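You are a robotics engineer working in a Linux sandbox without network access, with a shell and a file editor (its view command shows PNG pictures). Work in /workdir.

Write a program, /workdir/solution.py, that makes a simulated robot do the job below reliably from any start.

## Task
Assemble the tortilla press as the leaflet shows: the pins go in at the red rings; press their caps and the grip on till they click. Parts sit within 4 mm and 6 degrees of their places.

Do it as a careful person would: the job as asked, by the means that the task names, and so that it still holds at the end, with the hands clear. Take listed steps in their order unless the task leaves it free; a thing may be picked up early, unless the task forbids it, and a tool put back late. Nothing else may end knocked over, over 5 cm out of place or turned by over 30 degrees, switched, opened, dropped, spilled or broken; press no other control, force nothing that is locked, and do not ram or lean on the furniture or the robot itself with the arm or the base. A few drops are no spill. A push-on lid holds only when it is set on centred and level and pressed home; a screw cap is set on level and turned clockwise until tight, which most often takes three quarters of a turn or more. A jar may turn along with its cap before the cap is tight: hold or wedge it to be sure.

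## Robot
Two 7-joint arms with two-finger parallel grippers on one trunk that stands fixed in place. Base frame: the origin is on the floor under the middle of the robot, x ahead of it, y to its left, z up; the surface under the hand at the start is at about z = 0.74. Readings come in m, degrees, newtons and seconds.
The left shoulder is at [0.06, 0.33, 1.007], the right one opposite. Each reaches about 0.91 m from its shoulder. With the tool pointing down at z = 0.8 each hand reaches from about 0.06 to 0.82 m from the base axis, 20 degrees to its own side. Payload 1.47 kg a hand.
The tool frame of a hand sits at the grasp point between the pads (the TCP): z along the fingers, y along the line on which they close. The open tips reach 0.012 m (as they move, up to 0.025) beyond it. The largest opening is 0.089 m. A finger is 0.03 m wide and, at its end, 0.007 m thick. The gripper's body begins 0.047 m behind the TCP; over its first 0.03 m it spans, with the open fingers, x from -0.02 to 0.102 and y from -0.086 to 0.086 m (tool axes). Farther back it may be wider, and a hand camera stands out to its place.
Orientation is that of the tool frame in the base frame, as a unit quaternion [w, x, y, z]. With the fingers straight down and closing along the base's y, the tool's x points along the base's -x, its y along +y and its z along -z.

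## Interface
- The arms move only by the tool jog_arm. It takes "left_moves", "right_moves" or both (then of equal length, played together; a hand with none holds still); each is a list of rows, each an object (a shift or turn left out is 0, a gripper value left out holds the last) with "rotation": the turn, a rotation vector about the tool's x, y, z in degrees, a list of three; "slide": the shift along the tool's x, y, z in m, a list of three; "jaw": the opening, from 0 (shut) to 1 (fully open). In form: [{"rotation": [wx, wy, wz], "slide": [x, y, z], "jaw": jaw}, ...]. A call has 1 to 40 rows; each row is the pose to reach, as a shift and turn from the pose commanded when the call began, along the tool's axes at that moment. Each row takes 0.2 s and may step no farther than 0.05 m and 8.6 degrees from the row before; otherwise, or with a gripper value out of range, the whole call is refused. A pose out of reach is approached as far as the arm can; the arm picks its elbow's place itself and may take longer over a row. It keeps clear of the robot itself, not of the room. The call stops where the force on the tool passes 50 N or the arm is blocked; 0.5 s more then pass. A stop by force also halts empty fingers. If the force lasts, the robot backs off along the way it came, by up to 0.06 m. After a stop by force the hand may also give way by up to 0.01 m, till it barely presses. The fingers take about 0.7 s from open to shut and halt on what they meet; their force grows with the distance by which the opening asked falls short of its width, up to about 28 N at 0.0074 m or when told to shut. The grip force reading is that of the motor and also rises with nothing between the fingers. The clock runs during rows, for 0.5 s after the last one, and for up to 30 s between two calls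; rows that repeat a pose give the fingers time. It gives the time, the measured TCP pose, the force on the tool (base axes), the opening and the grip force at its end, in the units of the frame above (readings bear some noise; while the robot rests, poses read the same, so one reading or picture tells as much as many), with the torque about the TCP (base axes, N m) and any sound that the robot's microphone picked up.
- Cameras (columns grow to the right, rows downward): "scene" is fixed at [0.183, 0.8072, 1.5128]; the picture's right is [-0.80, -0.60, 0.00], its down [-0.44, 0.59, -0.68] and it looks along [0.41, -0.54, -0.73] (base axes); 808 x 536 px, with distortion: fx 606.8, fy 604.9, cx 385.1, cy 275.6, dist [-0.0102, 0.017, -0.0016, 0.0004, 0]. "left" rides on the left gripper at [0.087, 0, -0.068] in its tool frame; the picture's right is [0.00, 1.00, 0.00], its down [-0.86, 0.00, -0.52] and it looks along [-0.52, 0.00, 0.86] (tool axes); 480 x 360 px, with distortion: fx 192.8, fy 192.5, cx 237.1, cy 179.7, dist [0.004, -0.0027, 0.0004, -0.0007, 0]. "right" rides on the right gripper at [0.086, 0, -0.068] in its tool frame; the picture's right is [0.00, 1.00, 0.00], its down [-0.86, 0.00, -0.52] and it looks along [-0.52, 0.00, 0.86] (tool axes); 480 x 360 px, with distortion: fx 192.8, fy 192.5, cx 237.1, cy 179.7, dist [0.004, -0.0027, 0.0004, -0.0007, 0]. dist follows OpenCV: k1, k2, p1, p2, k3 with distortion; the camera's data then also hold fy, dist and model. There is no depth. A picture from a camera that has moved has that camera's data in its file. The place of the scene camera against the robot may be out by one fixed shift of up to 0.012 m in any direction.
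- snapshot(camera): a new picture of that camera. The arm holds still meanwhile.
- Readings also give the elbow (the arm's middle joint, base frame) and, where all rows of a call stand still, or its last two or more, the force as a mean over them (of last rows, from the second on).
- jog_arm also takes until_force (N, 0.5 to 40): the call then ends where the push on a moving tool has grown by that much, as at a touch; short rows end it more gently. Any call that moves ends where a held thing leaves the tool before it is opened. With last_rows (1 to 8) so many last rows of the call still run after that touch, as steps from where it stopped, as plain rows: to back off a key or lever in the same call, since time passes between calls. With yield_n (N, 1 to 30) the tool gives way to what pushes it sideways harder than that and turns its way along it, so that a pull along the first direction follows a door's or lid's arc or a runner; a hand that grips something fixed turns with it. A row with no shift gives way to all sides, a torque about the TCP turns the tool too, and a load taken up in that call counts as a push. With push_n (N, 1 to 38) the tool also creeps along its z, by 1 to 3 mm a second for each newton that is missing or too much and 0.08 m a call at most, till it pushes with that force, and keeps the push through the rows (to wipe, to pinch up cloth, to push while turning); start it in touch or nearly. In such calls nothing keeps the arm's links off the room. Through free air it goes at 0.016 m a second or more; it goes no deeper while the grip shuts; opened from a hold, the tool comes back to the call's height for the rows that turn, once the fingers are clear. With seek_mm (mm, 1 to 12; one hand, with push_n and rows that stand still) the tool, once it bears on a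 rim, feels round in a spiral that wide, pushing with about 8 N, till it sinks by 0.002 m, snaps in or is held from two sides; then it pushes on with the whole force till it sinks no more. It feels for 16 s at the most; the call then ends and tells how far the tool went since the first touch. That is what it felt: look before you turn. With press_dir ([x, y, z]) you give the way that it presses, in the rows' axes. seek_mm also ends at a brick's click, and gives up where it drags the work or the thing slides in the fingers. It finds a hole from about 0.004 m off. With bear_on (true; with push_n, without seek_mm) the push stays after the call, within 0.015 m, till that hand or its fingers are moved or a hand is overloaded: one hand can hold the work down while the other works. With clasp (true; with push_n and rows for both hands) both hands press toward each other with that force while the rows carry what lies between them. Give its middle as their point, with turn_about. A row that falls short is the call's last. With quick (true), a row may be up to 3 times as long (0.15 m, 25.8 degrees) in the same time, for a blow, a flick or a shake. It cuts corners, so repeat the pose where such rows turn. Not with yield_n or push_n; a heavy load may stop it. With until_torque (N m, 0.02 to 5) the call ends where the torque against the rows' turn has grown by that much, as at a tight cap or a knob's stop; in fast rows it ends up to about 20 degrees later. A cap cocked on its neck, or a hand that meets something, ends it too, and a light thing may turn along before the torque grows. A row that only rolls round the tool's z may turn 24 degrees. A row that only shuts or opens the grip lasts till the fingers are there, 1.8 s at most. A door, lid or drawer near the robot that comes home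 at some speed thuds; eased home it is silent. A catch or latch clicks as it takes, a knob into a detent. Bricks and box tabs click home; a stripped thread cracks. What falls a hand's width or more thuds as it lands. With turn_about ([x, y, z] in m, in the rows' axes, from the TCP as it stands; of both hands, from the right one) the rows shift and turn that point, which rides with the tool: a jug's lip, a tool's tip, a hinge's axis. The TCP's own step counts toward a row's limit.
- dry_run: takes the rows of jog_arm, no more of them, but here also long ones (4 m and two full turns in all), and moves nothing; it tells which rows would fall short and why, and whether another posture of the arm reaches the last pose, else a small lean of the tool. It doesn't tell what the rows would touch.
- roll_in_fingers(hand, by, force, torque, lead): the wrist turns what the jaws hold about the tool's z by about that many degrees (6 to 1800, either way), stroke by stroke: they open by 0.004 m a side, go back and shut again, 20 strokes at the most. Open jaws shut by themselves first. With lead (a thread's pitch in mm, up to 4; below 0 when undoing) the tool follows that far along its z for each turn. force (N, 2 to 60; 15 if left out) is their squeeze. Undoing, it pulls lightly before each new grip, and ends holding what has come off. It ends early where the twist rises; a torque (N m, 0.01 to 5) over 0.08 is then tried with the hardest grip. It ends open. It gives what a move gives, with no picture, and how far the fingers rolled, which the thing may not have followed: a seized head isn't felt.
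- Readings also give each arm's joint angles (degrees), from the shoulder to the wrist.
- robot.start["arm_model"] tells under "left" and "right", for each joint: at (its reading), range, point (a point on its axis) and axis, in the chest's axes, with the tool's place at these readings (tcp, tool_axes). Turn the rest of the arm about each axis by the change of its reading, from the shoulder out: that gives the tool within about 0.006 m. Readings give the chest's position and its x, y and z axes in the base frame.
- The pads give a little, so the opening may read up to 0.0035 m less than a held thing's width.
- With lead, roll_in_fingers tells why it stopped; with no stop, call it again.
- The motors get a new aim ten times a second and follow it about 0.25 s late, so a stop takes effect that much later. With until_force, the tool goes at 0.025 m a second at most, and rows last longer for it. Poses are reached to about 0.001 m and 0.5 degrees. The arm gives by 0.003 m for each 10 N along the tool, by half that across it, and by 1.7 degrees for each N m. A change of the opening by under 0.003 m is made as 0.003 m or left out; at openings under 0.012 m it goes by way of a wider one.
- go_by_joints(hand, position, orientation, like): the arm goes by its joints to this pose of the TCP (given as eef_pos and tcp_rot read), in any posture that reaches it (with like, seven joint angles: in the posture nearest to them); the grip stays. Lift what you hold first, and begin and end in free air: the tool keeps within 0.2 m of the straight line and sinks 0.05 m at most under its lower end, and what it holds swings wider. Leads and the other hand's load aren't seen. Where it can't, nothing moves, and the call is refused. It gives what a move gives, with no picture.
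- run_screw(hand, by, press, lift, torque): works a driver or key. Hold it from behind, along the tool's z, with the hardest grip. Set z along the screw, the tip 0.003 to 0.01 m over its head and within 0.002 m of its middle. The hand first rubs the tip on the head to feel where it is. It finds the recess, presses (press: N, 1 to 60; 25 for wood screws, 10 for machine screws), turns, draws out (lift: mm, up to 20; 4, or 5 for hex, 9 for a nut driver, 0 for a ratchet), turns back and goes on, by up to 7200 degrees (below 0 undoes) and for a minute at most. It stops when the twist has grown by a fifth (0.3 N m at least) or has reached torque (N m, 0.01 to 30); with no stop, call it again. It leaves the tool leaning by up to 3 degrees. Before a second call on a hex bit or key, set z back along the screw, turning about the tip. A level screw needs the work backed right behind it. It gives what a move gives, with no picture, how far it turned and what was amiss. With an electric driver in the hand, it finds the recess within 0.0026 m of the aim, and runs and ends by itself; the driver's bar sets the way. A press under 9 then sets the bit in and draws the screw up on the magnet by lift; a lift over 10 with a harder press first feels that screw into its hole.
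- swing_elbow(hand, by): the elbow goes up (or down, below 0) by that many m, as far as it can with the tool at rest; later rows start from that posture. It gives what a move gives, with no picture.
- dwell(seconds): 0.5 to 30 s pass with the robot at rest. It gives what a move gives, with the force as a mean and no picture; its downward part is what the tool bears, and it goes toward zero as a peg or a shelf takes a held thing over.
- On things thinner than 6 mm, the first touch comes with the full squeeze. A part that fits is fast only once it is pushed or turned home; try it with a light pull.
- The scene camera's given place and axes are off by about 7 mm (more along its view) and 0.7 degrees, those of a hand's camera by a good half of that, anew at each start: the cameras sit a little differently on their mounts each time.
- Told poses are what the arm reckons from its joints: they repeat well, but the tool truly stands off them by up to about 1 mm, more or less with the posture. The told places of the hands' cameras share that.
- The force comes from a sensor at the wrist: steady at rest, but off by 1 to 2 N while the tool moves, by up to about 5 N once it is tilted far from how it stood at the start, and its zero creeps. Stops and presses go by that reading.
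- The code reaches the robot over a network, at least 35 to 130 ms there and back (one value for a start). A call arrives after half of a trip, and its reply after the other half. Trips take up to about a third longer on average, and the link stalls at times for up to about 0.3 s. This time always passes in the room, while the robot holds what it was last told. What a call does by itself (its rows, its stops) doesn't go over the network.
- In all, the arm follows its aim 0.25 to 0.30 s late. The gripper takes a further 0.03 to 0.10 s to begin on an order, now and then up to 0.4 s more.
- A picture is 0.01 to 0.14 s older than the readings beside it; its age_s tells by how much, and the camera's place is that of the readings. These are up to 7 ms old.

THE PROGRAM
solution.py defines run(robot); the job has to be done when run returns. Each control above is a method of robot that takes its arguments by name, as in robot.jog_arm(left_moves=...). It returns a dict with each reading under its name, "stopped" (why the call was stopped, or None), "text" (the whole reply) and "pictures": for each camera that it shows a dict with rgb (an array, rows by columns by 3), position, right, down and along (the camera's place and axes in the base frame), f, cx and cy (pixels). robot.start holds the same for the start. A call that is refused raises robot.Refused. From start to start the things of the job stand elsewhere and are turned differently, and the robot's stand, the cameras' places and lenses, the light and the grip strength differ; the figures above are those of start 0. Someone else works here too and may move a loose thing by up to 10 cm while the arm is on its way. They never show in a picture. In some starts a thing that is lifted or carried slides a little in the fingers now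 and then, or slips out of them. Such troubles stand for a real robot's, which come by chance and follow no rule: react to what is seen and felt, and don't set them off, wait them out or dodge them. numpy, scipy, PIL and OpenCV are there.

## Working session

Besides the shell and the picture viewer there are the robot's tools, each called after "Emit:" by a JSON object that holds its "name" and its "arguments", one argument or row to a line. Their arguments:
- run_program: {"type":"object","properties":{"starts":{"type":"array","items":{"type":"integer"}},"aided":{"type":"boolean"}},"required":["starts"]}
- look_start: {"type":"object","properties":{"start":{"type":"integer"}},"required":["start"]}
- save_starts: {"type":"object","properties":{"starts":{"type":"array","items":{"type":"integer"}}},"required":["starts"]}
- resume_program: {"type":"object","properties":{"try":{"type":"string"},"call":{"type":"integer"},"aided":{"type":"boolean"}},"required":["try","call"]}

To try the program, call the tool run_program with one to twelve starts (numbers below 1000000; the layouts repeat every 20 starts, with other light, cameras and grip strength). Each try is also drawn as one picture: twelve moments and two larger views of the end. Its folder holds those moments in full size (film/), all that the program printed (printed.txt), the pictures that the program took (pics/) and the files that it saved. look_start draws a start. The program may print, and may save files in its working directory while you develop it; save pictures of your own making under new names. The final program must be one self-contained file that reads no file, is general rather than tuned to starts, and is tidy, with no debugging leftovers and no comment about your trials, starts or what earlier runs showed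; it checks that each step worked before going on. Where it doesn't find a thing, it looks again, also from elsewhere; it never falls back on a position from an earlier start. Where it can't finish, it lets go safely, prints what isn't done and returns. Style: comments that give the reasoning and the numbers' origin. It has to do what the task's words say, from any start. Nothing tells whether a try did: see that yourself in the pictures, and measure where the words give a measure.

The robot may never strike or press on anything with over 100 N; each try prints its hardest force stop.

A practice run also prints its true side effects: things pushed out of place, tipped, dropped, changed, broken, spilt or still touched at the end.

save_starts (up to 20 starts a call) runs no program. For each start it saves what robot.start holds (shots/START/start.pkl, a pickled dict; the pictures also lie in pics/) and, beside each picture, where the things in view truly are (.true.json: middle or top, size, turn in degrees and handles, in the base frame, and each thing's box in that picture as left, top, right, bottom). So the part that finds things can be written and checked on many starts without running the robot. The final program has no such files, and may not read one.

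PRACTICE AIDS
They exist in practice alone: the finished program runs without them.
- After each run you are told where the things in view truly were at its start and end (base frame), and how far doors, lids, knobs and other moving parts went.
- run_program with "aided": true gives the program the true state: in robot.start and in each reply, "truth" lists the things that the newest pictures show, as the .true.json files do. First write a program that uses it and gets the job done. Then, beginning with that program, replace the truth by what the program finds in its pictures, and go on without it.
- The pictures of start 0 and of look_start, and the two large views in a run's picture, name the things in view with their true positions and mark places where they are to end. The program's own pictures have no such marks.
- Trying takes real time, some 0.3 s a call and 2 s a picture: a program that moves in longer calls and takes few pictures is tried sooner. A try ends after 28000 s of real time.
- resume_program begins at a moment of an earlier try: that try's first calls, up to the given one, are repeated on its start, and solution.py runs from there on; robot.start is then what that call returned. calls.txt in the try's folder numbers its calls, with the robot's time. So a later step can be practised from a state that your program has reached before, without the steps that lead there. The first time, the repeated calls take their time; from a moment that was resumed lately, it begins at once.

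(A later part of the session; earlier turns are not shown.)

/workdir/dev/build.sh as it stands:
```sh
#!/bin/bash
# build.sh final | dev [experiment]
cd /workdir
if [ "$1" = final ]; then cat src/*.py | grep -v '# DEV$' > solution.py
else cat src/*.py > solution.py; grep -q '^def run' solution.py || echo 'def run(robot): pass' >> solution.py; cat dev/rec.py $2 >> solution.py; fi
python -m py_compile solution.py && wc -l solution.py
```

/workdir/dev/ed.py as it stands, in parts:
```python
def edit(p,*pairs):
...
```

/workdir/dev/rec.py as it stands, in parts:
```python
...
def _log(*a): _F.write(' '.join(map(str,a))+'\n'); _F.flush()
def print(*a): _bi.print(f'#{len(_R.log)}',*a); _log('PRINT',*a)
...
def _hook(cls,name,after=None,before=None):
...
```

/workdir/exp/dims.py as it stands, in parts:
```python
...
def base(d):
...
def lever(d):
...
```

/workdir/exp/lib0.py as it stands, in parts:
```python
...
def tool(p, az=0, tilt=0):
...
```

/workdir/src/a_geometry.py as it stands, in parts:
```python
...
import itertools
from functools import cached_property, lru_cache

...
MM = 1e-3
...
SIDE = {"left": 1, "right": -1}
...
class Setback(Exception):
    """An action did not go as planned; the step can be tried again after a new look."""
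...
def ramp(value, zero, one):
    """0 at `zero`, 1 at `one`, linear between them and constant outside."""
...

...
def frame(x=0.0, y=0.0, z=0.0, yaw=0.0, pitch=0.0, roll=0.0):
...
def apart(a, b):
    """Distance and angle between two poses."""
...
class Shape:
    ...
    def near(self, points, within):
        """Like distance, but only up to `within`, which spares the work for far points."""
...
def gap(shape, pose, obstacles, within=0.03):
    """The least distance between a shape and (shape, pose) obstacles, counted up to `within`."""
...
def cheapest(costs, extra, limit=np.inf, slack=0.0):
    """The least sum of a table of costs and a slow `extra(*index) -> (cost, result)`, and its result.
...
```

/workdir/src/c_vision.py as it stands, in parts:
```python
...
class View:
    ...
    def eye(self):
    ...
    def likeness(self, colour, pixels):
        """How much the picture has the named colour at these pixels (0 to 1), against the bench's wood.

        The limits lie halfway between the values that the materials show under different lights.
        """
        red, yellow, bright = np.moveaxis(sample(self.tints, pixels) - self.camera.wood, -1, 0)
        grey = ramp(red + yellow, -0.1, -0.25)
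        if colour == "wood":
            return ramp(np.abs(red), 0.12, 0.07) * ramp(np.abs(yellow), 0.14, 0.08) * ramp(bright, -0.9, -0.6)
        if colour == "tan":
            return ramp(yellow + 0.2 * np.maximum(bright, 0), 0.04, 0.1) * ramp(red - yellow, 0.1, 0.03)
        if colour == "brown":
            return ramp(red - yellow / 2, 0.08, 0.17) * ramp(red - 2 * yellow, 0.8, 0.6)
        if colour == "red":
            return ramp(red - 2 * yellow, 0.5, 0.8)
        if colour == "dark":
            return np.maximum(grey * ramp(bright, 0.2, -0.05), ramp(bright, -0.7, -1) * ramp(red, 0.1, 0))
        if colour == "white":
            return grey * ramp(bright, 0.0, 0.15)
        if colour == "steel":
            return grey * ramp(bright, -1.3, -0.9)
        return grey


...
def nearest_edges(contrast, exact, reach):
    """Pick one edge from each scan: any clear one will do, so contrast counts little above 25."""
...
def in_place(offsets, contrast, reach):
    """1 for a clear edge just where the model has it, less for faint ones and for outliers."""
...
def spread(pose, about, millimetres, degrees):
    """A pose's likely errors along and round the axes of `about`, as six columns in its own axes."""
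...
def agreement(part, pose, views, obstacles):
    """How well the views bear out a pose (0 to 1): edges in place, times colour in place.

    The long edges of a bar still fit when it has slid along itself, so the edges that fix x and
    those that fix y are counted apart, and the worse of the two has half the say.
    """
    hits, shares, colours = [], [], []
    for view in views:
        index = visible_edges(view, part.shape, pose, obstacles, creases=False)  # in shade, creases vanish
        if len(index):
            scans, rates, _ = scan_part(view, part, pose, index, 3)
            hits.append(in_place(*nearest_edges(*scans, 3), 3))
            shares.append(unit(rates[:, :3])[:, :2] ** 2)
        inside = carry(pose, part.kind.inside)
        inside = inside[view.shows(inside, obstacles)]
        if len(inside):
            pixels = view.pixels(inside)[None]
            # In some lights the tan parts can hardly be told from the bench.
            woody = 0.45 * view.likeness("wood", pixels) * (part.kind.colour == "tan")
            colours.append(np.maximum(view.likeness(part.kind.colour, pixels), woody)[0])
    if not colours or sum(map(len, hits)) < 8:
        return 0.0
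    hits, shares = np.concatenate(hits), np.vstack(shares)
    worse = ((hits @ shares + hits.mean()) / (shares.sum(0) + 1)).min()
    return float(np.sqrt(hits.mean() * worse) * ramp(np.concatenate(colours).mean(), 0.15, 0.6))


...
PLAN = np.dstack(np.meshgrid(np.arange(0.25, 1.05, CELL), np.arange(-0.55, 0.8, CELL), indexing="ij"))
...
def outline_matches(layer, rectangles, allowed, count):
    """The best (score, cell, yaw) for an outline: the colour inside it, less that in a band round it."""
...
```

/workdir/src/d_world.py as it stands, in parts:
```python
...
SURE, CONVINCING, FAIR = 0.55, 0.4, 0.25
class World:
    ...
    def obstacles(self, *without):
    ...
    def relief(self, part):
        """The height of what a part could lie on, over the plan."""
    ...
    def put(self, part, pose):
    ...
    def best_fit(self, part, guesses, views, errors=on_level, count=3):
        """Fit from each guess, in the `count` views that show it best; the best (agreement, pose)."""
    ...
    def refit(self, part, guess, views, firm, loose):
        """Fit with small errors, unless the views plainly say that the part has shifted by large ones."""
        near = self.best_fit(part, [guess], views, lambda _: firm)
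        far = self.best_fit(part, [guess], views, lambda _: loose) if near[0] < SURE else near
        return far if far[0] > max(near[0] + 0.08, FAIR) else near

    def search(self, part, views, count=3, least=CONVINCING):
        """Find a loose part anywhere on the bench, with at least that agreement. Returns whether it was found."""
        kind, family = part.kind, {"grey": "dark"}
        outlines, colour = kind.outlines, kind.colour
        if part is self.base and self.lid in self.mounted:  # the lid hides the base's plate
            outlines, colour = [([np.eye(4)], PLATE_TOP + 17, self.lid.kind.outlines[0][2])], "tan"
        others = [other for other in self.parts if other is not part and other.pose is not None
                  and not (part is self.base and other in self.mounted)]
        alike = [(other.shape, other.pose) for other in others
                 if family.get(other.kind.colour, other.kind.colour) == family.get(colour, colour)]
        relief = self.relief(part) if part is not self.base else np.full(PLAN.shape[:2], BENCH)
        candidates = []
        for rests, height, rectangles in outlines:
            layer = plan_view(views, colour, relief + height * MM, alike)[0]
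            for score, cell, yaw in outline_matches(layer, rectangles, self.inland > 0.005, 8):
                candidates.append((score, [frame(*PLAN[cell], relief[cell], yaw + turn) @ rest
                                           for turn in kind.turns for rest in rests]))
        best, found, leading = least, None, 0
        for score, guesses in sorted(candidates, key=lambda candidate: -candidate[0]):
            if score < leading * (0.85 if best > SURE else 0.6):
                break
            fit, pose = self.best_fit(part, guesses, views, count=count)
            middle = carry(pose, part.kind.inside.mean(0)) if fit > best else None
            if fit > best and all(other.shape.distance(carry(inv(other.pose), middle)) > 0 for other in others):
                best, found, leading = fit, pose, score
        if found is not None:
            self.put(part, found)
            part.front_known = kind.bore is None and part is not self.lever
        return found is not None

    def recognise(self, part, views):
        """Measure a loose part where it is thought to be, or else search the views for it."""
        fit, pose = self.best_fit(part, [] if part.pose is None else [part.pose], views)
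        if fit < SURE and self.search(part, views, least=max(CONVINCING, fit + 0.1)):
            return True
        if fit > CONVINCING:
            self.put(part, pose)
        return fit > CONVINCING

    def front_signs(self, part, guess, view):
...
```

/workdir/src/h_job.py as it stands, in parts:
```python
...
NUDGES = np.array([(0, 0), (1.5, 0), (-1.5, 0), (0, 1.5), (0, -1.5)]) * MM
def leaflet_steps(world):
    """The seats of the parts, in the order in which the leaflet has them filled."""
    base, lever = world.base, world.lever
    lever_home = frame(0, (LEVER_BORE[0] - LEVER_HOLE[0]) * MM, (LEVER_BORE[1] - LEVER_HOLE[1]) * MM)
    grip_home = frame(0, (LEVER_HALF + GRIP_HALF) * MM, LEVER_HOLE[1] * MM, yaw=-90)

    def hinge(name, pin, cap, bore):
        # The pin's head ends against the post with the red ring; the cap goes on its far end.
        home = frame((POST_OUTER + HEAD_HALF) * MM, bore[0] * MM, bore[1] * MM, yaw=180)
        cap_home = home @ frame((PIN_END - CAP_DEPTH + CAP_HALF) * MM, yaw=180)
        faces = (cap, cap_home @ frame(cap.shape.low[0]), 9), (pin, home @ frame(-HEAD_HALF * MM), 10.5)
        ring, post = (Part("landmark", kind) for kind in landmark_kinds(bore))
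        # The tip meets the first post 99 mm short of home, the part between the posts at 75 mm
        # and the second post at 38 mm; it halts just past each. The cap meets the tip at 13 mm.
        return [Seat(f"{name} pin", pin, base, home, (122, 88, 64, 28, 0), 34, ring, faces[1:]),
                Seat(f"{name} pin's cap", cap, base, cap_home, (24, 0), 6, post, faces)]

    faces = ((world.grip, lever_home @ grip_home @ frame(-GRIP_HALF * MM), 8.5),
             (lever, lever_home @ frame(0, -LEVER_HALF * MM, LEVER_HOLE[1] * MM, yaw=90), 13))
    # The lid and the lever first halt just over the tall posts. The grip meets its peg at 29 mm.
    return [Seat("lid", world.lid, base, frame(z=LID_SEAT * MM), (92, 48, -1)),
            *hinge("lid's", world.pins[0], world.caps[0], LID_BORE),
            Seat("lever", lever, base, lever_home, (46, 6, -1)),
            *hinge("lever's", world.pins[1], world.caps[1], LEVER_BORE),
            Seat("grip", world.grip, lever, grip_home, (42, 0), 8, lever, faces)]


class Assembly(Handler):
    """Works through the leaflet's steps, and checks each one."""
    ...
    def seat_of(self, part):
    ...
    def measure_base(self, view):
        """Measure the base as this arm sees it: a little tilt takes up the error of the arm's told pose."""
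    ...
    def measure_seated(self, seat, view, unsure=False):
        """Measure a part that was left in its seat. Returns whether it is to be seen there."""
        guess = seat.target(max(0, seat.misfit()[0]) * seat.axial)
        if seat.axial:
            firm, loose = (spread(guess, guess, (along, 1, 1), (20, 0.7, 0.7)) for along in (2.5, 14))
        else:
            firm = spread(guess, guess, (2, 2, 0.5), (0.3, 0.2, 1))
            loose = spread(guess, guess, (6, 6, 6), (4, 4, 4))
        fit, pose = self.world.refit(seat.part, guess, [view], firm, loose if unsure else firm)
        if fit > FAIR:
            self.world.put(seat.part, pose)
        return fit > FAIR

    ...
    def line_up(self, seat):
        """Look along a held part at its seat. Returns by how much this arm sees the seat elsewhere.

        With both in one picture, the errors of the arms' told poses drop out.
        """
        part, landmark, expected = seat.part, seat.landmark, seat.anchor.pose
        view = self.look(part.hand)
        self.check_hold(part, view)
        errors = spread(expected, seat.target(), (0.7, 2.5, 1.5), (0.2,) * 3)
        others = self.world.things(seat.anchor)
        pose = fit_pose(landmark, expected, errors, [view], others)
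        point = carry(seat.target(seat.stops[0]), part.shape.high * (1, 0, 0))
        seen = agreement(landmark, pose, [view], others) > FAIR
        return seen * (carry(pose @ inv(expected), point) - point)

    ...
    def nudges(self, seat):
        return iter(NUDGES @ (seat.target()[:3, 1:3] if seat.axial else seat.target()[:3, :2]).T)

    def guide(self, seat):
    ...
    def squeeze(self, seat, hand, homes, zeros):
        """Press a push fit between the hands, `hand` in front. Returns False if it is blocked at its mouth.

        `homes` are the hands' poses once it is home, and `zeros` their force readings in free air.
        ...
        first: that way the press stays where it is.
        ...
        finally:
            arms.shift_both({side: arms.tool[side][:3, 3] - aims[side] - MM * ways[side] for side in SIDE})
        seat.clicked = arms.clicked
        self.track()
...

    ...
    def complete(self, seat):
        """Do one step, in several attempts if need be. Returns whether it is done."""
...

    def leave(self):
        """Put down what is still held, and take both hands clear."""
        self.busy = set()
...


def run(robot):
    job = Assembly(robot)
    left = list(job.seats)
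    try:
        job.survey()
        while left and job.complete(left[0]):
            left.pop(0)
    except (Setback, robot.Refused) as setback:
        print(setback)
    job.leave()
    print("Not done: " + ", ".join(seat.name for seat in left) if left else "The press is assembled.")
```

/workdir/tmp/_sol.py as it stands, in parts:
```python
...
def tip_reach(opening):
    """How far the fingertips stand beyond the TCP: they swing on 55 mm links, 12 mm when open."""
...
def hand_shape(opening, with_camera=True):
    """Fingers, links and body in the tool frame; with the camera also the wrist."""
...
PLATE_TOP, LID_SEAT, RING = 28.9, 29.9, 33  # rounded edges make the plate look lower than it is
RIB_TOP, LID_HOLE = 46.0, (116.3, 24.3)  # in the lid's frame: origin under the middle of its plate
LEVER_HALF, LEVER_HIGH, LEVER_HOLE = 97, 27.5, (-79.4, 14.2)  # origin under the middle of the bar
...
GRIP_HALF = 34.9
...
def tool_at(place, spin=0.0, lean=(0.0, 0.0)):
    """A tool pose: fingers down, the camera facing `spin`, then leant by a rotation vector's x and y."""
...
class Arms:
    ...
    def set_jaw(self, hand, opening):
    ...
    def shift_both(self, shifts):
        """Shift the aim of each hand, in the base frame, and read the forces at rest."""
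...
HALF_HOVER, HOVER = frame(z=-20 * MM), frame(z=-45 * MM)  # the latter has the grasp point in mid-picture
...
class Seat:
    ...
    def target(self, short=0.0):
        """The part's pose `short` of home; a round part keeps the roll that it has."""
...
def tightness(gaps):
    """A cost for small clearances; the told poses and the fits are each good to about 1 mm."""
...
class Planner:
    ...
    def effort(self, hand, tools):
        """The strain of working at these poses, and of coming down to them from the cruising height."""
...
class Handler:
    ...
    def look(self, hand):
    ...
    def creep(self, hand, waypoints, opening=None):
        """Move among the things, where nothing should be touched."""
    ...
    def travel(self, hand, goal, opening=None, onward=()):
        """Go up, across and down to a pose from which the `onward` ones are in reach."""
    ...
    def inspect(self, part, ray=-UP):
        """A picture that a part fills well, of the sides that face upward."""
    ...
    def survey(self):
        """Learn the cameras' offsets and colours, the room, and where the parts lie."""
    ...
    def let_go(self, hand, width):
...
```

```bash
cd /workdir; cat dev/ed.py; cat > tmp/e1.py <<'EOF'
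import sys; sys.path.insert(0,'dev')
from ed import edit
edit('src/c_vision.py',
('''        grey = ramp(red + yellow, -0.1, -0.25)
        if colour == "wood":''','''        not_green = ramp(red, -0.42, -0.3)
        grey = ramp(red + yellow, -0.1, -0.25) * not_green
        if colour == "wood":'''),
('''            return np.maximum(grey * ramp(bright, 0.2, -0.05), ramp(bright, -0.7, -1) * ramp(red, 0.1, 0))
''','''            black = ramp(bright, -0.7, -1) * ramp(red, 0.1, 0)
            return np.maximum(grey * ramp(bright, 0.2, -0.05), black * not_green)
'''),
('''            hits.append(in_place(*nearest_edges(*scans, 3), 3))
''','''            offsets, contrast = nearest_edges(*scans, 3)
            # A steel shaft mirrors the bench along its sides, and so looks up to a pixel slimmer.
            hits.append(in_place(offsets / (1 + part.kind.steel[index]), contrast, 3))
'''))
edit('src/d_world.py',
('''        far = self.best_fit(part, [guess], views, lambda _: loose) if near[0] < SURE else near
''','''        far = self.best_fit(part, [guess], views, lambda _: loose) if near[0] < SURE else near
        if far[1] is not None and far[0] < SURE and apart(guess, far[1])[0] > 4 * MM:  # it may be farther still
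            far = max(far, self.best_fit(part, [far[1]], views, lambda _: loose), key=lambda result: result[0])
'''),
('''            for score, cell, yaw in outline_matches(layer, rectangles, self.inland > 0.005, 8):
                candidates.append((score, [frame(*PLAN[cell], relief[cell], yaw + turn) @ rest
                                           for turn in kind.turns for rest in rests]))
        best, found, leading = least, None, 0
        for score, guesses in sorted(candidates, key=lambda candidate: -candidate[0]):
            if score < leading * (0.85 if best > SURE else 0.6):
                break
            fit, pose = self.best_fit(part, guesses, views, count=count)
''','''            for score, cell, yaw in outline_matches(layer, rectangles, self.inland > 0.005, 8):
                # Other kits lie about at the far ends of the bench; this one is laid out round its base.
                stray = 0 if self.base.pose is None else ramp(norm(PLAN[cell] - self.base.pose[:2, 3]), 0.42, 0.55)
                guesses = [frame(*PLAN[cell], relief[cell], yaw + turn) @ rest for turn in kind.turns for rest in rests]
                candidates.append((score * (1 - 0.3 * stray), 0.25 * stray, guesses))
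        best, found, leading = least, None, 0
        for score, doubt, guesses in sorted(candidates, key=lambda candidate: -candidate[0]):
            if score < leading * (0.85 if best > SURE else 0.6):
                break
            fit, pose = self.best_fit(part, guesses, views, count=count)
            fit -= doubt
'''),
('''        if fit > CONVINCING:
            self.put(part, pose)
        return fit > CONVINCING
''','''        seen = fit > CONVINCING or (fit > FAIR and apart(part.pose, pose)[0] < 4 * MM)
        if seen:
            self.put(part, pose)
        return seen
'''))
edit('src/h_job.py',
('''    grip_home = frame(0, (LEVER_HALF + GRIP_HALF) * MM, LEVER_HOLE[1] * MM, yaw=-90)
''','''    # The grip is aimed 1 mm high: the lever can rise to meet it, but not sink.
    grip_home = frame(0, (LEVER_HALF + GRIP_HALF) * MM, (LEVER_HOLE[1] + 1) * MM, yaw=-90)
'''),
('''            firm = spread(guess, guess, (2, 2, 0.5), (0.3, 0.2, 1))
''','''            hinge = guess @ frame(y=(LID_HOLE if seat.part is self.world.lid else LEVER_HOLE)[0] * MM)
            firm = spread(guess, hinge, (2, 2, 0.5), (0.3, 0.2, 2.5))
'''),
('''        errors = spread(expected, seat.target(), (0.7, 2.5, 1.5), (0.2,) * 3)
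''','''        height = 1.5 if seat.anchor is self.world.base else 0.2  # the lever's outline tells little of its height
        errors = spread(expected, expected @ seat.home, (0.7, 2.5, height), (0.2,) * 3)
'''),
('''        return iter(NUDGES @ (seat.target()[:3, 1:3] if seat.axial else seat.target()[:3, :2]).T)
''','''        axes = (seat.anchor.pose @ seat.home)[:3, :3].T
        return iter(NUDGES @ axes[[2, 1] if seat.axial else [0, 1]])
'''),
('''            arms.shift_both({side: arms.tool[side][:3, 3] - aims[side] - MM * ways[side] for side in SIDE})
''','''            leaning = {side: (aims[side] - arms.tool[side][:3, 3]) @ ways[side] for side in SIDE}
            arms.shift_both({side: -(leaning[side] + MM) * ways[side] for side in SIDE})
'''),
('''    def leave(self):
''','''    def skew(self):
        """Look how far the lid, the lever or the grip lies beside the base's centre line, at the worst."""
        world, view = self.world, self.inspect(self.world.lever)
        self.measure_base(view)
        parts = [part for part in (world.lid, world.lever, world.grip) if self.measure_seated(self.seat_of(part), view)]
        return max((abs((inv(world.base.pose) @ part.pose)[0, 3]) for part in parts), default=np.inf)

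    def centre(self):
        """Shut the jaws on the lever and, 8 mm deep, on the lid's rib under it, which is just as wide."""
        world, width = self.world, world_width(self.world.lever)
        height = (LID_SEAT + RIB_TOP - 8) * MM
        grasps = np.array([frame(0, y * MM, height, roll=lean) @ tool_at((0, 0, tip_reach(width)), spin)
                           for y in (20, 40, 60) for lean in range(-20, 21, 10) for spin in (90, -90)])
        costs = np.array([self.planner.effort(hand, world.base.pose @ grasps) for hand in SIDE])

        def room(side, k):
            gaps = [gap(hand_shape(width + 20 * MM), world.base.pose @ grasps[k] @ back, world.obstacles(), 0.006)
                    for back in (np.eye(4), HOVER)]
            return tightness(min(gaps)), (list(SIDE)[side], grasps[k])

        choice = cheapest(costs, room)[1]
        if choice is None:
            raise Setback("the fingers cannot get at the lever")
        hand, grasp = choice
        self.travel(hand, world.base.pose @ grasp @ HOVER, width + 20 * MM, [world.base.pose @ grasp])
        self.measure_base(self.look(hand))
        self.creep(hand, [world.base.pose @ grasp @ HOVER, world.base.pose @ grasp])
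        self.arms.set_jaw(hand, 0)
        self.let_go(hand, width + 5 * MM)

    def straighten(self):
        """The lid and the lever have play on their pins. Centre them if need be; returns whether they are."""
        skew = np.inf
        for number in range(3):
            try:
                skew = self.skew()
                if skew < 2 * MM or number == 2:
                    break
                self.centre()
            except (Setback, self.robot.Refused) as setback:
                print(f"straightening: {setback}")
        return skew < 4 * MM

    def leave(self):
'''.replace('world_width(self.world.lever)','self.world.lever.kind.pinches[0].width')),
('''    left = list(job.seats)
    try:
        job.survey()
        while left and job.complete(left[0]):
            left.pop(0)
    except (Setback, robot.Refused) as setback:
        print(setback)
    job.leave()
    print("Not done: " + ", ".join(seat.name for seat in left) if left else "The press is assembled.")
''','''    steps = [(seat.name, partial(job.complete, seat)) for seat in job.seats] + [("straightening", job.straighten)]
    try:
        job.survey()
        while steps and steps[0][1]():
            steps.pop(0)
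    except (Setback, robot.Refused) as setback:
        print(setback)
    job.leave()
    print("Not done: " + ", ".join(name for name, _ in steps) if steps else "The press is assembled.")
'''))
edit('src/a_geometry.py',('import cached_property, lru_cache','import cached_property, lru_cache, partial'))
EOF
python tmp/e1.py; cat >> dev/rec.py <<'EOF'
_hook(Assembly,'skew',lambda self,r:_log('  SKEW',round(r*1000,1),[round((inv(self.world.base.pose)@p.pose)[0,3]*1000,1) for p in (self.world.lid,self.world.lever,self.world.grip)]))
_hook(Assembly,'straighten',None,lambda self:_log('STEP straighten'))
EOF
dev/build.sh dev; cat dev/t11.py; cat dev/t22.py; ls dev exp runs | head -120
```

```text
def edit(p,*pairs):
    s=open(p).read()
    for a,b in pairs:
        if isinstance(a,tuple):
            assert s.count(a[0])==1,(p,s.count(a[0]),a[0]); i=s.index(a[0]); j=s.index(a[1],i) if a[1] else len(s); s=s[:i]+b+s[j:]
        else:
            assert s.count(a)==1,(p,s.count(a),a); s=s.replace(a,b)
    open(p,'w').write(s)
2199 solution.py
# survey regression
import os; os.environ['OMP_NUM_THREADS']=os.environ['OPENBLAS_NUM_THREADS']='1'
import sys; sys.path.insert(0,'dev')
from lib import *
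S=load('h'); cv2.setNumThreads(1)
def one(run):
    i=int(run.split('start')[1]); t=time.time(); job,views=surveyed(S,run); w=job.world
    sc=[w.best_fit(p,[p.pose],views)[0] if p.pose is not None else 0 for p in w.parts]
    e=errors(S,w,i).split(' '); bad=[x for x in e if '!!' in x or 'MISS' in x]
    pickle.dump(dict(poses=[p.pose for p in w.parts+[w.rest]],cams={h:(c.offset,c.wood) for h,c in job.cameras.items()}),open(f'tmp/svres_{run}.pkl','wb'))
    return f'{run} {time.time()-t:.0f}s '+' '.join(f'{x*100:.0f}' for x in sc)+f' room{len(w.room)} '+' '.join(bad)
if __name__=='__main__':
    import multiprocessing as mp
    runs=sorted({os.path.basename(os.path.dirname(f)) for a in sys.argv[1:] for f in glob.glob(f'runs/{a}*/rec.pkl')})
    with mp.Pool(2) as p:
        for r in p.imap(one,runs): print(r,flush=True)
import sys,glob,re
for d in sorted(glob.glob('runs/%s*'%sys.argv[1])):
    out=[]; 
    for l in open(d+'/log.txt'):
        s=l.strip()
        if s.startswith('STEP'): out.append('\n   '+s[5:].replace("'s",'').replace(' ','')[:11].ljust(11))
        elif s.startswith('line_up'): v=eval(s[8:]); out.append('(%.1f,%.1f)'%(np_h(v),v[2]) if 0 else '(%.1f,%.1f,%.1f)'%tuple(v))
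        elif s.startswith('short'): out.append(s[6:])
        elif s.startswith(('PRESS','GUIDE','FINISH','LOCATE','STOCK','LAY')): out.append(s[:3])
        elif s.startswith('EXAMINE'): out.append('E')
        elif s.startswith('DONE'): out.append(re.sub(' +',' ',s[s.index('['):]))
        elif s.startswith('PRINT') and ':' in s: out.append('!'+s.split(':')[1][:22]+'!')
    txt=' '.join(out).split('\n')
    print(d[-7:]+'\n'+'\n'.join(t for t in txt if re.search(sys.argv[2],t)))
dev:
build.sh
chk.py
ed.py
lg.sh
lib.py
rec.py
resume.py
show.py
t1.py
t10.py
t11.py
t12.py
t13.py
t14.py
t15.py
t16.py
t2.py
t20.py
t21.py
t22.py
t23.py
t3.py
t4.py
t5.py
t6.py
t7.py
t8.py
t9.py
x_survey.py

exp:
col.py
col2.py
dims.py
e1.py
e2.py
fing.py
k1.py
lib0.py
vis0.py

runs:
002_start0
003_start0
004_start6
005_start20
005_start21
005_start22
005_start23
005_start25
005_start26
005_start28
005_start30
005_start32
005_start35
005_start37
005_start39
006_start23
006_start28
007_start23
007_start28
008_start23
008_start28
009_start20
009_start21
009_start23
009_start28
010_start20
010_start21
010_start22
010_start23
010_start25
010_start26
010_start28
010_start30
011_start40
011_start41
011_start42
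011_start43
011_start44
011_start45
011_start46
011_start47
011_start48
011_start49
011_start50
011_start51
```

```bash
cd /workdir; sed -i 's/for y in (20, 40, 60) for lean/for y in (25, 10, 40) for lean/' src/h_job.py
cat > dev/x_force.py <<'EOF'
_skew=Assembly.skew
def _forced(self):
    r=_skew(self); first=not hasattr(self,'_f'); self._f=1
    return max(r,2.1*MM) if first else r
Assembly.skew=_forced
EOF
dev/build.sh dev dev/x_force.py; time python dev/t11.py 011 2>&1 | tail -15
```

```text
2204 solution.py
011_start40 11s 67 67 81 66 66 61 85 73 room3 
011_start41 12s 64 77 82 56 66 63 81 61 room3 
011_start42 11s 63 71 77 63 61 61 86 84 room3 
011_start43 11s 66 78 84 69 69 66 84 83 room3 
011_start44 17s 57 57 84 86 63 58 82 85 room3 
011_start45 12s 60 73 69 75 76 63 70 63 room3 
011_start46 13s 72 66 80 44 69 66 85 81 room3 grip:5.9/-0!!
011_start47 18s 55 55 78 47 68 61 76 69 room3 grip:5.2/-0!!
011_start48 12s 60 58 68 90 76 57 79 72 room3 
011_start49 12s 67 67 78 89 62 60 81 77 room3 
011_start50 15s 53 60 60 66 72 69 75 73 room3 
011_start51 13s 58 60 79 61 73 73 84 78 room3 ever:1.2/180!!
real	1m23.266s
user	2m35.799s
sys	0m1.361s
```

Emit:
{"name": "run_program", "arguments": {
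  "starts": [52,53,54,55,56,57,58,59,67,62,64,66]
}}

```text
start 52: the program ran to its end; ended at 960 s after 409 calls; force stops 0; side effects: none; picture: runs/012_start52/film.png
truly, at the start (base frame, m): press base middle [0.594, 0.098, 0.796], turned -91.0 degrees; press lid middle [0.618, 0.39, 0.763], turned 133.0 degrees; press lever middle [0.674, -0.066, 0.754], turned -90.0 degrees; hinge pin middle [0.531, -0.214, 0.76], turned -95.0 degrees; hinge pin middle [0.584, -0.218, 0.76], turned -95.0 degrees; lever grip middle [0.844, -0.078, 0.752], turned -80.0 degrees; end cap middle [0.697, -0.245, 0.751], turned -16.0 degrees; end cap middle [0.699, -0.116, 0.751], turned -19.0 degrees; pin rest middle [0.558, -0.211, 0.75], turned -95.0 degrees
truly, at the end (base frame, m): press base middle [0.594, 0.099, 0.796], turned -91.0 degrees; press lid middle [0.614, 0.099, 0.793], turned -91.0 degrees; press lever middle [0.572, 0.1, 0.831], turned -92.0 degrees; hinge pin middle [0.477, 0.1, 0.83], turned -148.0 degrees; hinge pin middle [0.709, 0.095, 0.794], turned -92.0 degrees; lever grip middle [0.69, 0.097, 0.831], turned -92.0 degrees; end cap middle [0.71, 0.15, 0.794], turned 179.0 degrees; end cap middle [0.479, 0.155, 0.83], turned 178.0 degrees; pressure knob middle [0.61, 0.695, 0.779], turned -90.0 degrees; drip pan middle [0.625, 0.605, 0.752], turned 0.0 degrees; parts board middle [0.61, 0.755, 0.758], turned -90.0 degrees; pin rest middle [0.558, -0.211, 0.75], turned -95.0 degrees; crank handle middle [0.725, 0.701, 0.752], turned 148.0 degrees
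#409 The press is assembled.
#409 calls 409 real 1561 cpu 33

start 53: the program ran to its end; ended at 822 s after 359 calls; force stops 0; side effects: none; picture: runs/012_start53/film.png
truly, at the start (base frame, m): press base middle [0.63, 0.172, 0.796], turned -105.0 degrees; press lid middle [0.559, 0.465, 0.763], turned 38.0 degrees; press lever middle [0.675, -0.009, 0.754], turned -85.0 degrees; hinge pin middle [0.475, -0.101, 0.76], turned -103.0 degrees; hinge pin middle [0.528, -0.113, 0.76], turned -103.0 degrees; lever grip middle [0.694, -0.084, 0.752], turned -118.0 degrees; end cap middle [0.634, -0.14, 0.751], turned -18.0 degrees; end cap middle [0.597, -0.075, 0.751], turned 14.0 degrees; pin rest middle [0.503, -0.102, 0.75], turned -103.0 degrees
truly, at the end (base frame, m): press base middle [0.63, 0.173, 0.796], turned -104.0 degrees; press lid middle [0.65, 0.168, 0.793], turned -104.0 degrees; press lever middle [0.607, 0.179, 0.831], turned -104.0 degrees; hinge pin middle [0.742, 0.143, 0.794], turned 165.0 degrees; hinge pin middle [0.516, 0.2, 0.83], turned -105.0 degrees; lever grip middle [0.722, 0.15, 0.831], turned -104.0 degrees; end cap middle [0.53, 0.253, 0.83], turned 165.0 degrees; end cap middle [0.755, 0.195, 0.794], turned 165.0 degrees; brass wing nut middle [0.485, 0.735, 0.75], turned -90.0 degrees; brass wing nut middle [0.545, 0.735, 0.75], turned -90.0 degrees; drip pan middle [0.625, 0.655, 0.752], turned 0.0 degrees; pressure knob middle [0.61, 0.745, 0.779], turned -90.0 degrees; lower bearing middle [0.485, 0.81, 0.753], turned -90.0 degrees; upper bearing middle [0.547, 0.81, 0.775], turned -90.0 degrees; parts board middle [0.61, 0.805, 0.758], turned -90.0 degrees; lower bearing middle [0.485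, 0.88, 0.753], turned -90.0 degrees
#185 lever's pin: the pin has moved
#359 The press is assembled.
#359 calls 359 real 1410 cpu 33

start 54: the program ran to its end; ended at 880 s after 397 calls; force stops 0; side effects: none; picture: runs/012_start54/film.png
truly, at the start (base frame, m): press base middle [0.616, 0.179, 0.796], turned 84.0 degrees; press lid middle [0.596, 0.444, 0.763], turned -94.0 degrees; press lever middle [0.727, 0.01, 0.754], turned -86.0 degrees; hinge pin middle [0.494, -0.093, 0.76], turned -95.0 degrees; hinge pin middle [0.548, -0.097, 0.76], turned -95.0 degrees; lever grip middle [0.702, -0.069, 0.752], turned -105.0 degrees; end cap middle [0.624, -0.061, 0.751], turned 19.0 degrees; end cap middle [0.632, -0.2, 0.751], turned 19.0 degrees; pin rest middle [0.521, -0.09, 0.75], turned -95.0 degrees
truly, at the end (base frame, m): press base middle [0.616, 0.179, 0.796], turned 84.0 degrees; press lid middle [0.596, 0.181, 0.793], turned 84.0 degrees; press lever middle [0.55, -0.056, 0.775], turned -1.0 degrees; hinge pin middle [0.494, -0.093, 0.76], turned -34.0 degrees; hinge pin middle [0.5, 0.191, 0.794], turned 86.0 degrees; lever grip middle [0.702, -0.069, 0.752], turned -105.0 degrees; end cap middle [0.494, 0.137, 0.794], turned -8.0 degrees; drip pan middle [0.625, 0.655, 0.752], turned 0.0 degrees
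#210 lever: the lever was not where it had been
#214 lever: the lever has moved
#255 lever: the lever was not where it had been
#264 lever: the lever was not where it had been
#272 lever: the lever has moved
#333 lever: the lever is not to be found
#363 lever: the lever is not to be found
#394 lever: the lever is not to be found
#397 Not done: lever, lever's pin, lever's pin's cap, grip, straightening
#397 calls 397 real 1311 cpu 58

start 55: the program ran to its end; ended at 830 s after 353 calls; force stops 0; side effects: none; picture: runs/012_start55/film.png
truly, at the start (base frame, m): press base middle [0.612, 0.175, 0.796], turned -77.0 degrees; press lid middle [0.595, 0.473, 0.763], turned 99.0 degrees; press lever middle [0.719, 0.009, 0.754], turned -93.0 degrees; hinge pin middle [0.462, -0.098, 0.76], turned -126.0 degrees; hinge pin middle [0.506, -0.13, 0.76], turned -126.0 degrees; lever grip middle [0.625, -0.093, 0.752], turned -65.0 degrees; end cap middle [0.602, -0.156, 0.751], turned 10.0 degrees; end cap middle [0.775, -0.142, 0.751], turned -19.0 degrees; pin rest middle [0.487, -0.11, 0.75], turned -126.0 degrees
truly, at the end (base frame, m): press base middle [0.613, 0.176, 0.796], turned -77.0 degrees; press lid middle [0.632, 0.18, 0.793], turned -77.0 degrees; press lever middle [0.591, 0.17, 0.831], turned -77.0 degrees; hinge pin middle [0.726, 0.2, 0.794], turned -167.0 degrees; hinge pin middle [0.5, 0.148, 0.83], turned -78.0 degrees; lever grip middle [0.706, 0.197, 0.831], turned -77.0 degrees; end cap middle [0.714, 0.253, 0.794], turned -167.0 degrees; end cap middle [0.487, 0.201, 0.83], turned -168.0 degrees; brass wing nut middle [0.435, 0.735, 0.75], turned -90.0 degrees; drip pan middle [0.575, 0.655, 0.752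], turned 0.0 degrees; pressure knob middle [0.56, 0.745, 0.779], turned -90.0 degrees; brass wing nut middle [0.495, 0.735, 0.75], turned -90.0 degrees; lower bearing middle [0.435, 0.81, 0.753], turned -90.0 degrees; parts board middle [0.56, 0.805, 0.758], turned -90.0 degrees; upper bearing middle [0.497, 0.81, 0.775], turned -90.0 degrees; coil spring middle [0.56, 0.815, 0.761], turned -90.0 degrees
#353 The press is assembled.
#353 calls 353 real 1401 cpu 33

start 56: the program ran to its end; ended at 865 s after 374 calls; force stops 0; side effects: none; picture: runs/012_start56/film.png
truly, at the start (base frame, m): press base middle [0.601, 0.182, 0.796], turned -93.0 degrees; press lid middle [0.527, 0.45, 0.763], turned -11.0 degrees; press lever middle [0.637, -0.016, 0.754], turned -87.0 degrees; hinge pin middle [0.431, -0.151, 0.76], turned -67.0 degrees; hinge pin middle [0.48, -0.129, 0.76], turned -67.0 degrees; lever grip middle [0.747, -0.085, 0.752], turned -114.0 degrees; end cap middle [0.61, -0.092, 0.751], turned 28.0 degrees; end cap middle [0.549, -0.188, 0.751], turned 3.0 degrees; pin rest middle [0.453, -0.135, 0.75], turned -67.0 degrees
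truly, at the end (base frame, m): press base middle [0.601, 0.183, 0.796], turned -93.0 degrees; press lid middle [0.62, 0.181, 0.793], turned -93.0 degrees; press lever middle [0.578, 0.184, 0.831], turned -93.0 degrees; hinge pin middle [0.485, 0.188, 0.83], turned -95.0 degrees; lever grip middle [0.697, 0.177, 0.831], turned -93.0 degrees; end cap middle [0.488, 0.242, 0.83], turned 176.0 degrees; end cap middle [0.719, 0.229, 0.794], turned 177.0 degrees; brass wing nut middle [0.435, 0.735, 0.75], turned -90.0 degrees; drip pan middle [0.575, 0.655, 0.752], turned 0.0 degrees; pressure knob middle [0.56, 0.745, 0.779], turned -90.0 degrees; brass wing nut middle [0.495, 0.735, 0.75], turned -90.0 degrees; lower bearing middle [0.435, 0.81, 0.753], turned -90.0 degrees; parts board middle [0.56, 0.805, 0.758], turned -90.0 degrees; upper bearing middle [0.497, 0.81, 0.775], turned -90.0 degrees; coil spring middle [0.56, 0.815, 0.761], turned -90.0 degrees; crank handle middle [0.675, 0.751, 0.752], turned 148.0 degrees
#374 The press is assembled.
#374 calls 374 real 1424 cpu 31

start 57: the program ran to its end; ended at 624 s after 323 calls; force stops 0; side effects: none; picture: runs/012_start57/film.png
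truly, at the start (base frame, m): press base middle [0.659, 0.172, 0.796], turned -86.0 degrees; press lid middle [0.604, 0.44, 0.763], turned -132.0 degrees; press lever middle [0.635, 0.016, 0.754], turned -87.0 degrees; hinge pin middle [0.527, -0.109, 0.76], turned -112.0 degrees; hinge pin middle [0.577, -0.129, 0.76], turned -112.0 degrees; lever grip middle [0.818, -0.035, 0.752], turned -86.0 degrees; end cap middle [0.662, -0.054, 0.751], turned 10.0 degrees; end cap middle [0.669, -0.166, 0.751], turned 34.0 degrees; pin rest middle [0.553, -0.115, 0.75], turned -112.0 degrees
truly, at the end (base frame, m): press base middle [0.659, 0.185, 0.796], turned -79.0 degrees; press lid middle [0.678, 0.189, 0.793], turned -80.0 degrees; press lever middle [0.635, 0.016, 0.754], turned -87.0 degrees; hinge pin middle [0.527, -0.109, 0.76], turned -126.0 degrees; hinge pin middle [0.567, 0.327, 0.748], turned -150.0 degrees; lever grip middle [0.818, -0.035, 0.752], turned -86.0 degrees; end cap middle [0.662, -0.054, 0.751], turned 10.0 degrees; end cap middle [0.669, -0.166, 0.751], turned 34.0 degrees; drip pan middle [0.625, 0.655, 0.752], turned 0.0 degrees
#86 lid's pin: the lid's pin does not go in
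#110 lid's pin: the lid's pin does not go in
#155 lid's pin: the lid's pin does not go in
#184 lid's pin: the lid's pin does not go in
#212 lid's pin: the lid's pin does not go in
#257 lid's pin: the lid's pin does not go in
#278 lid's pin: the lid's pin does not go in
#306 lid's pin: the lid's pin does not go in
#323 Not done: lid's pin, lid's pin's cap, lever, lever's pin, lever's pin's cap, grip, straightening
#323 calls 323 real 1258 cpu 25

start 58: the program ran to its end; ended at 912 s after 400 calls; force stops 0; side effects: none; picture: runs/012_start58/film.png
truly, at the start (base frame, m): press base middle [0.631, 0.155, 0.796], turned -94.0 degrees; press lid middle [0.618, 0.438, 0.763], turned -1.0 degrees; press lever middle [0.634, -0.012, 0.754], turned -97.0 degrees; hinge pin middle [0.519, -0.131, 0.76], turned -115.0 degrees; hinge pin middle [0.568, -0.154, 0.76], turned -115.0 degrees; lever grip middle [0.829, 0.045, 0.752], turned -64.0 degrees; end cap middle [0.639, -0.129, 0.751], turned -25.0 degrees; end cap middle [0.663, -0.182, 0.751], turned 13.0 degrees; pin rest middle [0.546, -0.138, 0.75], turned -115.0 degrees
truly, at the end (base frame, m): press base middle [0.632, 0.156, 0.796], turned -94.0 degrees; press lid middle [0.612, 0.157, 0.793], turned 86.0 degrees; press lever middle [0.609, 0.157, 0.831], turned -94.0 degrees; hinge pin middle [0.515, 0.162, 0.83], turned -7.0 degrees; hinge pin middle [0.748, 0.146, 0.794], turned 176.0 degrees; lever grip middle [0.728, 0.15, 0.831], turned -94.0 degrees; end cap middle [0.519, 0.217, 0.83], turned 176.0 degrees; end cap middle [0.752, 0.201, 0.794], turned 176.0 degrees; drip pan middle [0.625, 0.655, 0.752], turned 0.0 degrees
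#400 The press is assembled.
#400 calls 400 real 1547 cpu 33

start 59: the program ran to its end; ended at 949 s after 419 calls; force stops 0; side effects: none; picture: runs/012_start59/film.png
truly, at the start (base frame, m): press base middle [0.66, 0.096, 0.796], turned -91.0 degrees; press lid middle [0.606, 0.394, 0.763], turned -59.0 degrees; press lever middle [0.649, -0.045, 0.754], turned -92.0 degrees; hinge pin middle [0.533, -0.151, 0.76], turned -84.0 degrees; hinge pin middle [0.586, -0.145, 0.76], turned -84.0 degrees; lever grip middle [0.673, -0.139, 0.752], turned -77.0 degrees; end cap middle [0.621, -0.251, 0.751], turned 42.0 degrees; end cap middle [0.571, -0.238, 0.751], turned 26.0 degrees; pin rest middle [0.559, -0.143, 0.75], turned -84.0 degrees
truly, at the end (base frame, m): press base middle [0.66, 0.096, 0.796], turned -91.0 degrees; press lid middle [0.68, 0.097, 0.793], turned -91.0 degrees; press lever middle [0.638, 0.097, 0.831], turned -91.0 degrees; hinge pin middle [0.776, 0.093, 0.794], turned 179.0 degrees; hinge pin middle [0.544, 0.096, 0.83], turned -176.0 degrees; lever grip middle [0.757, 0.095, 0.831], turned -91.0 degrees; end cap middle [0.545, 0.151, 0.83], turned 179.0 degrees; end cap middle [0.777, 0.147, 0.794], turned 179.0 degrees; pressure knob middle [0.61, 0.695, 0.779], turned -90.0 degrees; drip pan middle [0.625, 0.605, 0.752], turned 0.0 degrees; parts board middle [0.61, 0.755, 0.758], turned -90.0 degrees; crank handle middle [0.725, 0.701, 0.752], turned 148.0 degrees
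#177 lever: the lever slipped out of the fingers
#419 The press is assembled.
#419 calls 419 real 1546 cpu 41

start 67: the program ran to its end; ended at 946 s after 412 calls; force stops 0; side effects: none; picture: runs/012_start67/film.png
truly, at the start (base frame, m): press base middle [0.606, 0.204, 0.796], turned -94.0 degrees; press lid middle [0.627, 0.501, 0.763], turned -19.0 degrees; press lever middle [0.717, 0.041, 0.754], turned -80.0 degrees; hinge pin middle [0.479, -0.1, 0.76], turned -74.0 degrees; hinge pin middle [0.531, -0.086, 0.76], turned -74.0 degrees; lever grip middle [0.771, -0.044, 0.752], turned -87.0 degrees; end cap middle [0.606, -0.142, 0.751], turned -17.0 degrees; end cap middle [0.705, -0.144, 0.751], turned 9.0 degrees; pin rest middle [0.503, -0.088, 0.75], turned -74.0 degrees
truly, at the end (base frame, m): press base middle [0.606, 0.204, 0.796], turned -94.0 degrees; press lid middle [0.626, 0.203, 0.793], turned -94.0 degrees; press lever middle [0.583, 0.206, 0.831], turned -94.0 degrees; hinge pin middle [0.721, 0.196, 0.794], turned 176.0 degrees; hinge pin middle [0.49, 0.21, 0.83], turned -95.0 degrees; lever grip middle [0.702, 0.198, 0.831], turned -94.0 degrees; end cap middle [0.725, 0.25, 0.794], turned 176.0 degrees; end cap middle [0.494, 0.265, 0.83], turned 176.0 degrees; brass wing nut middle [0.485, 0.785, 0.75], turned -90.0 degrees; drip pan middle [0.625, 0.705, 0.752], turned 0.0 degrees; brass wing nut middle [0.545, 0.785, 0.75], turned -90.0 degrees; pressure knob middle [0.61, 0.795, 0.779], turned -90.0 degrees; lower bearing middle [0.485, 0.86, 0.753], turned -90.0 degrees; parts board middle [0.61, 0.855, 0.758], turned -90.0 degrees; upper bearing middle [0.547, 0.86, 0.775], turned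 -90.0 degrees
#412 The press is assembled.
#412 calls 412 real 1573 cpu 33

start 62: the program ran to its end; ended at 987 s after 442 calls; force stops 0; side effects: none; picture: runs/012_start62/film.png
truly, at the start (base frame, m): press base middle [0.601, 0.153, 0.796], turned -96.0 degrees; press lid middle [0.65, 0.418, 0.763], turned 61.0 degrees; press lever middle [0.658, 0.005, 0.754], turned -90.0 degrees; hinge pin middle [0.507, -0.082, 0.76], turned -103.0 degrees; hinge pin middle [0.56, -0.094, 0.76], turned -103.0 degrees; lever grip middle [0.64, -0.1, 0.752], turned -63.0 degrees; end cap middle [0.703, -0.077, 0.751], turned 8.0 degrees; end cap middle [0.844, -0.135, 0.751], turned 21.0 degrees; pin rest middle [0.535, -0.083, 0.75], turned -103.0 degrees
truly, at the end (base frame, m): press base middle [0.603, 0.155, 0.796], turned -95.0 degrees; press lid middle [0.623, 0.153, 0.793], turned -95.0 degrees; press lever middle [0.58, 0.157, 0.831], turned -95.0 degrees; hinge pin middle [0.486, 0.164, 0.83], turned -96.0 degrees; hinge pin middle [0.718, 0.144, 0.794], turned -151.0 degrees; lever grip middle [0.698, 0.147, 0.831], turned -95.0 degrees; end cap middle [0.723, 0.198, 0.794], turned 175.0 degrees; end cap middle [0.491, 0.218, 0.83], turned 171.0 degrees; drip pan middle [0.625, 0.655, 0.752], turned 0.0 degrees; pressure knob middle [0.61, 0.745, 0.779], turned -90.0 degrees
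#121 lid's pin's cap: the cap has moved
#130 lid's pin's cap: the cap is not where it was
#163 lid's pin's cap: the cap is not where it was
#171 lid's pin's cap: the cap is not where it was
#442 The press is assembled.
#442 calls 442 real 1572 cpu 44

start 64: the program ran to its end; ended at 817 s after 352 calls; force stops 0; side effects: none; picture: runs/012_start64/film.png
truly, at the start (base frame, m): press base middle [0.557, 0.158, 0.796], turned -86.0 degrees; press lid middle [0.584, 0.439, 0.763], turned -55.0 degrees; press lever middle [0.668, 0.005, 0.754], turned -94.0 degrees; hinge pin middle [0.454, -0.125, 0.76], turned -81.0 degrees; hinge pin middle [0.508, -0.116, 0.76], turned -81.0 degrees; lever grip middle [0.69, -0.084, 0.752], turned -110.0 degrees; end cap middle [0.604, -0.09, 0.751], turned 14.0 degrees; end cap middle [0.662, -0.193, 0.751], turned -16.0 degrees; pin rest middle [0.48, -0.116, 0.75], turned -81.0 degrees
truly, at the end (base frame, m): press base middle [0.558, 0.158, 0.796], turned -86.0 degrees; press lid middle [0.578, 0.16, 0.793], turned -86.0 degrees; press lever middle [0.533, 0.157, 0.831], turned -86.0 degrees; hinge pin middle [0.673, 0.164, 0.794], turned -87.0 degrees; hinge pin middle [0.441, 0.149, 0.83], turned -87.0 degrees; lever grip middle [0.651, 0.165, 0.831], turned -86.0 degrees; end cap middle [0.437, 0.203, 0.83], turned -177.0 degrees; end cap middle [0.67, 0.219, 0.794], turned -176.0 degrees; brass wing nut middle [0.435, 0.735, 0.75], turned -90.0 degrees; drip pan middle [0.575, 0.655, 0.752], turned 0.0 degrees; pressure knob middle [0.56, 0.745, 0.779], turned -90.0 degrees; brass wing nut middle [0.495, 0.735, 0.75], turned -90.0 degrees; lower bearing middle [0.435, 0.81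, 0.753], turned -90.0 degrees; parts board middle [0.56, 0.805, 0.758], turned -90.0 degrees; upper bearing middle [0.497, 0.81, 0.775], turned -90.0 degrees; coil spring middle [0.56, 0.815, 0.761], turned -90.0 degrees
#32 lid: the lid has moved
#352 The press is assembled.
#352 calls 352 real 1318 cpu 31

start 66: the program ran to its end; ended at 915 s after 378 calls; force stops 0; side effects: none; picture: runs/012_start66/film.png
truly, at the start (base frame, m): press base middle [0.639, 0.146, 0.796], turned -86.0 degrees; press lid middle [0.626, 0.448, 0.763], turned 146.0 degrees; press lever middle [0.625, -0.001, 0.754], turned -86.0 degrees; hinge pin middle [0.528, -0.168, 0.76], turned -104.0 degrees; hinge pin middle [0.58, -0.181, 0.76], turned -104.0 degrees; lever grip middle [0.766, -0.111, 0.752], turned -84.0 degrees; end cap middle [0.583, -0.093, 0.751], turned 28.0 degrees; end cap middle [0.726, -0.171, 0.751], turned 13.0 degrees; pin rest middle [0.556, -0.17, 0.75], turned -104.0 degrees
truly, at the end (base frame, m): press base middle [0.642, 0.147, 0.796], turned -86.0 degrees; press lid middle [0.662, 0.148, 0.793], turned -86.0 degrees; press lever middle [0.62, 0.145, 0.831], turned -86.0 degrees; hinge pin middle [0.526, 0.136, 0.83], turned -87.0 degrees; hinge pin middle [0.757, 0.153, 0.794], turned -176.0 degrees; lever grip middle [0.738, 0.153, 0.831], turned -86.0 degrees; end cap middle [0.522, 0.191, 0.83], turned 166.0 degrees; end cap middle [0.753, 0.208, 0.794], turned -176.0 degrees; brass wing nut middle [0.485, 0.735, 0.75], turned -90.0 degrees; brass wing nut middle [0.545, 0.735, 0.75], turned -90.0 degrees; drip pan middle [0.625, 0.655, 0.752], turned 0.0 degrees; pressure knob middle [0.61, 0.745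, 0.779], turned -90.0 degrees; lower bearing middle [0.485, 0.81, 0.753], turned -90.0 degrees; upper bearing middle [0.547, 0.81, 0.775], turned -90.0 degrees; parts board middle [0.61, 0.805, 0.758], turned -90.0 degrees; coil spring middle [0.61, 0.815, 0.761], turned -90.0 degrees
#378 The press is assembled.
#378 calls 378 real 1469 cpu 38
```

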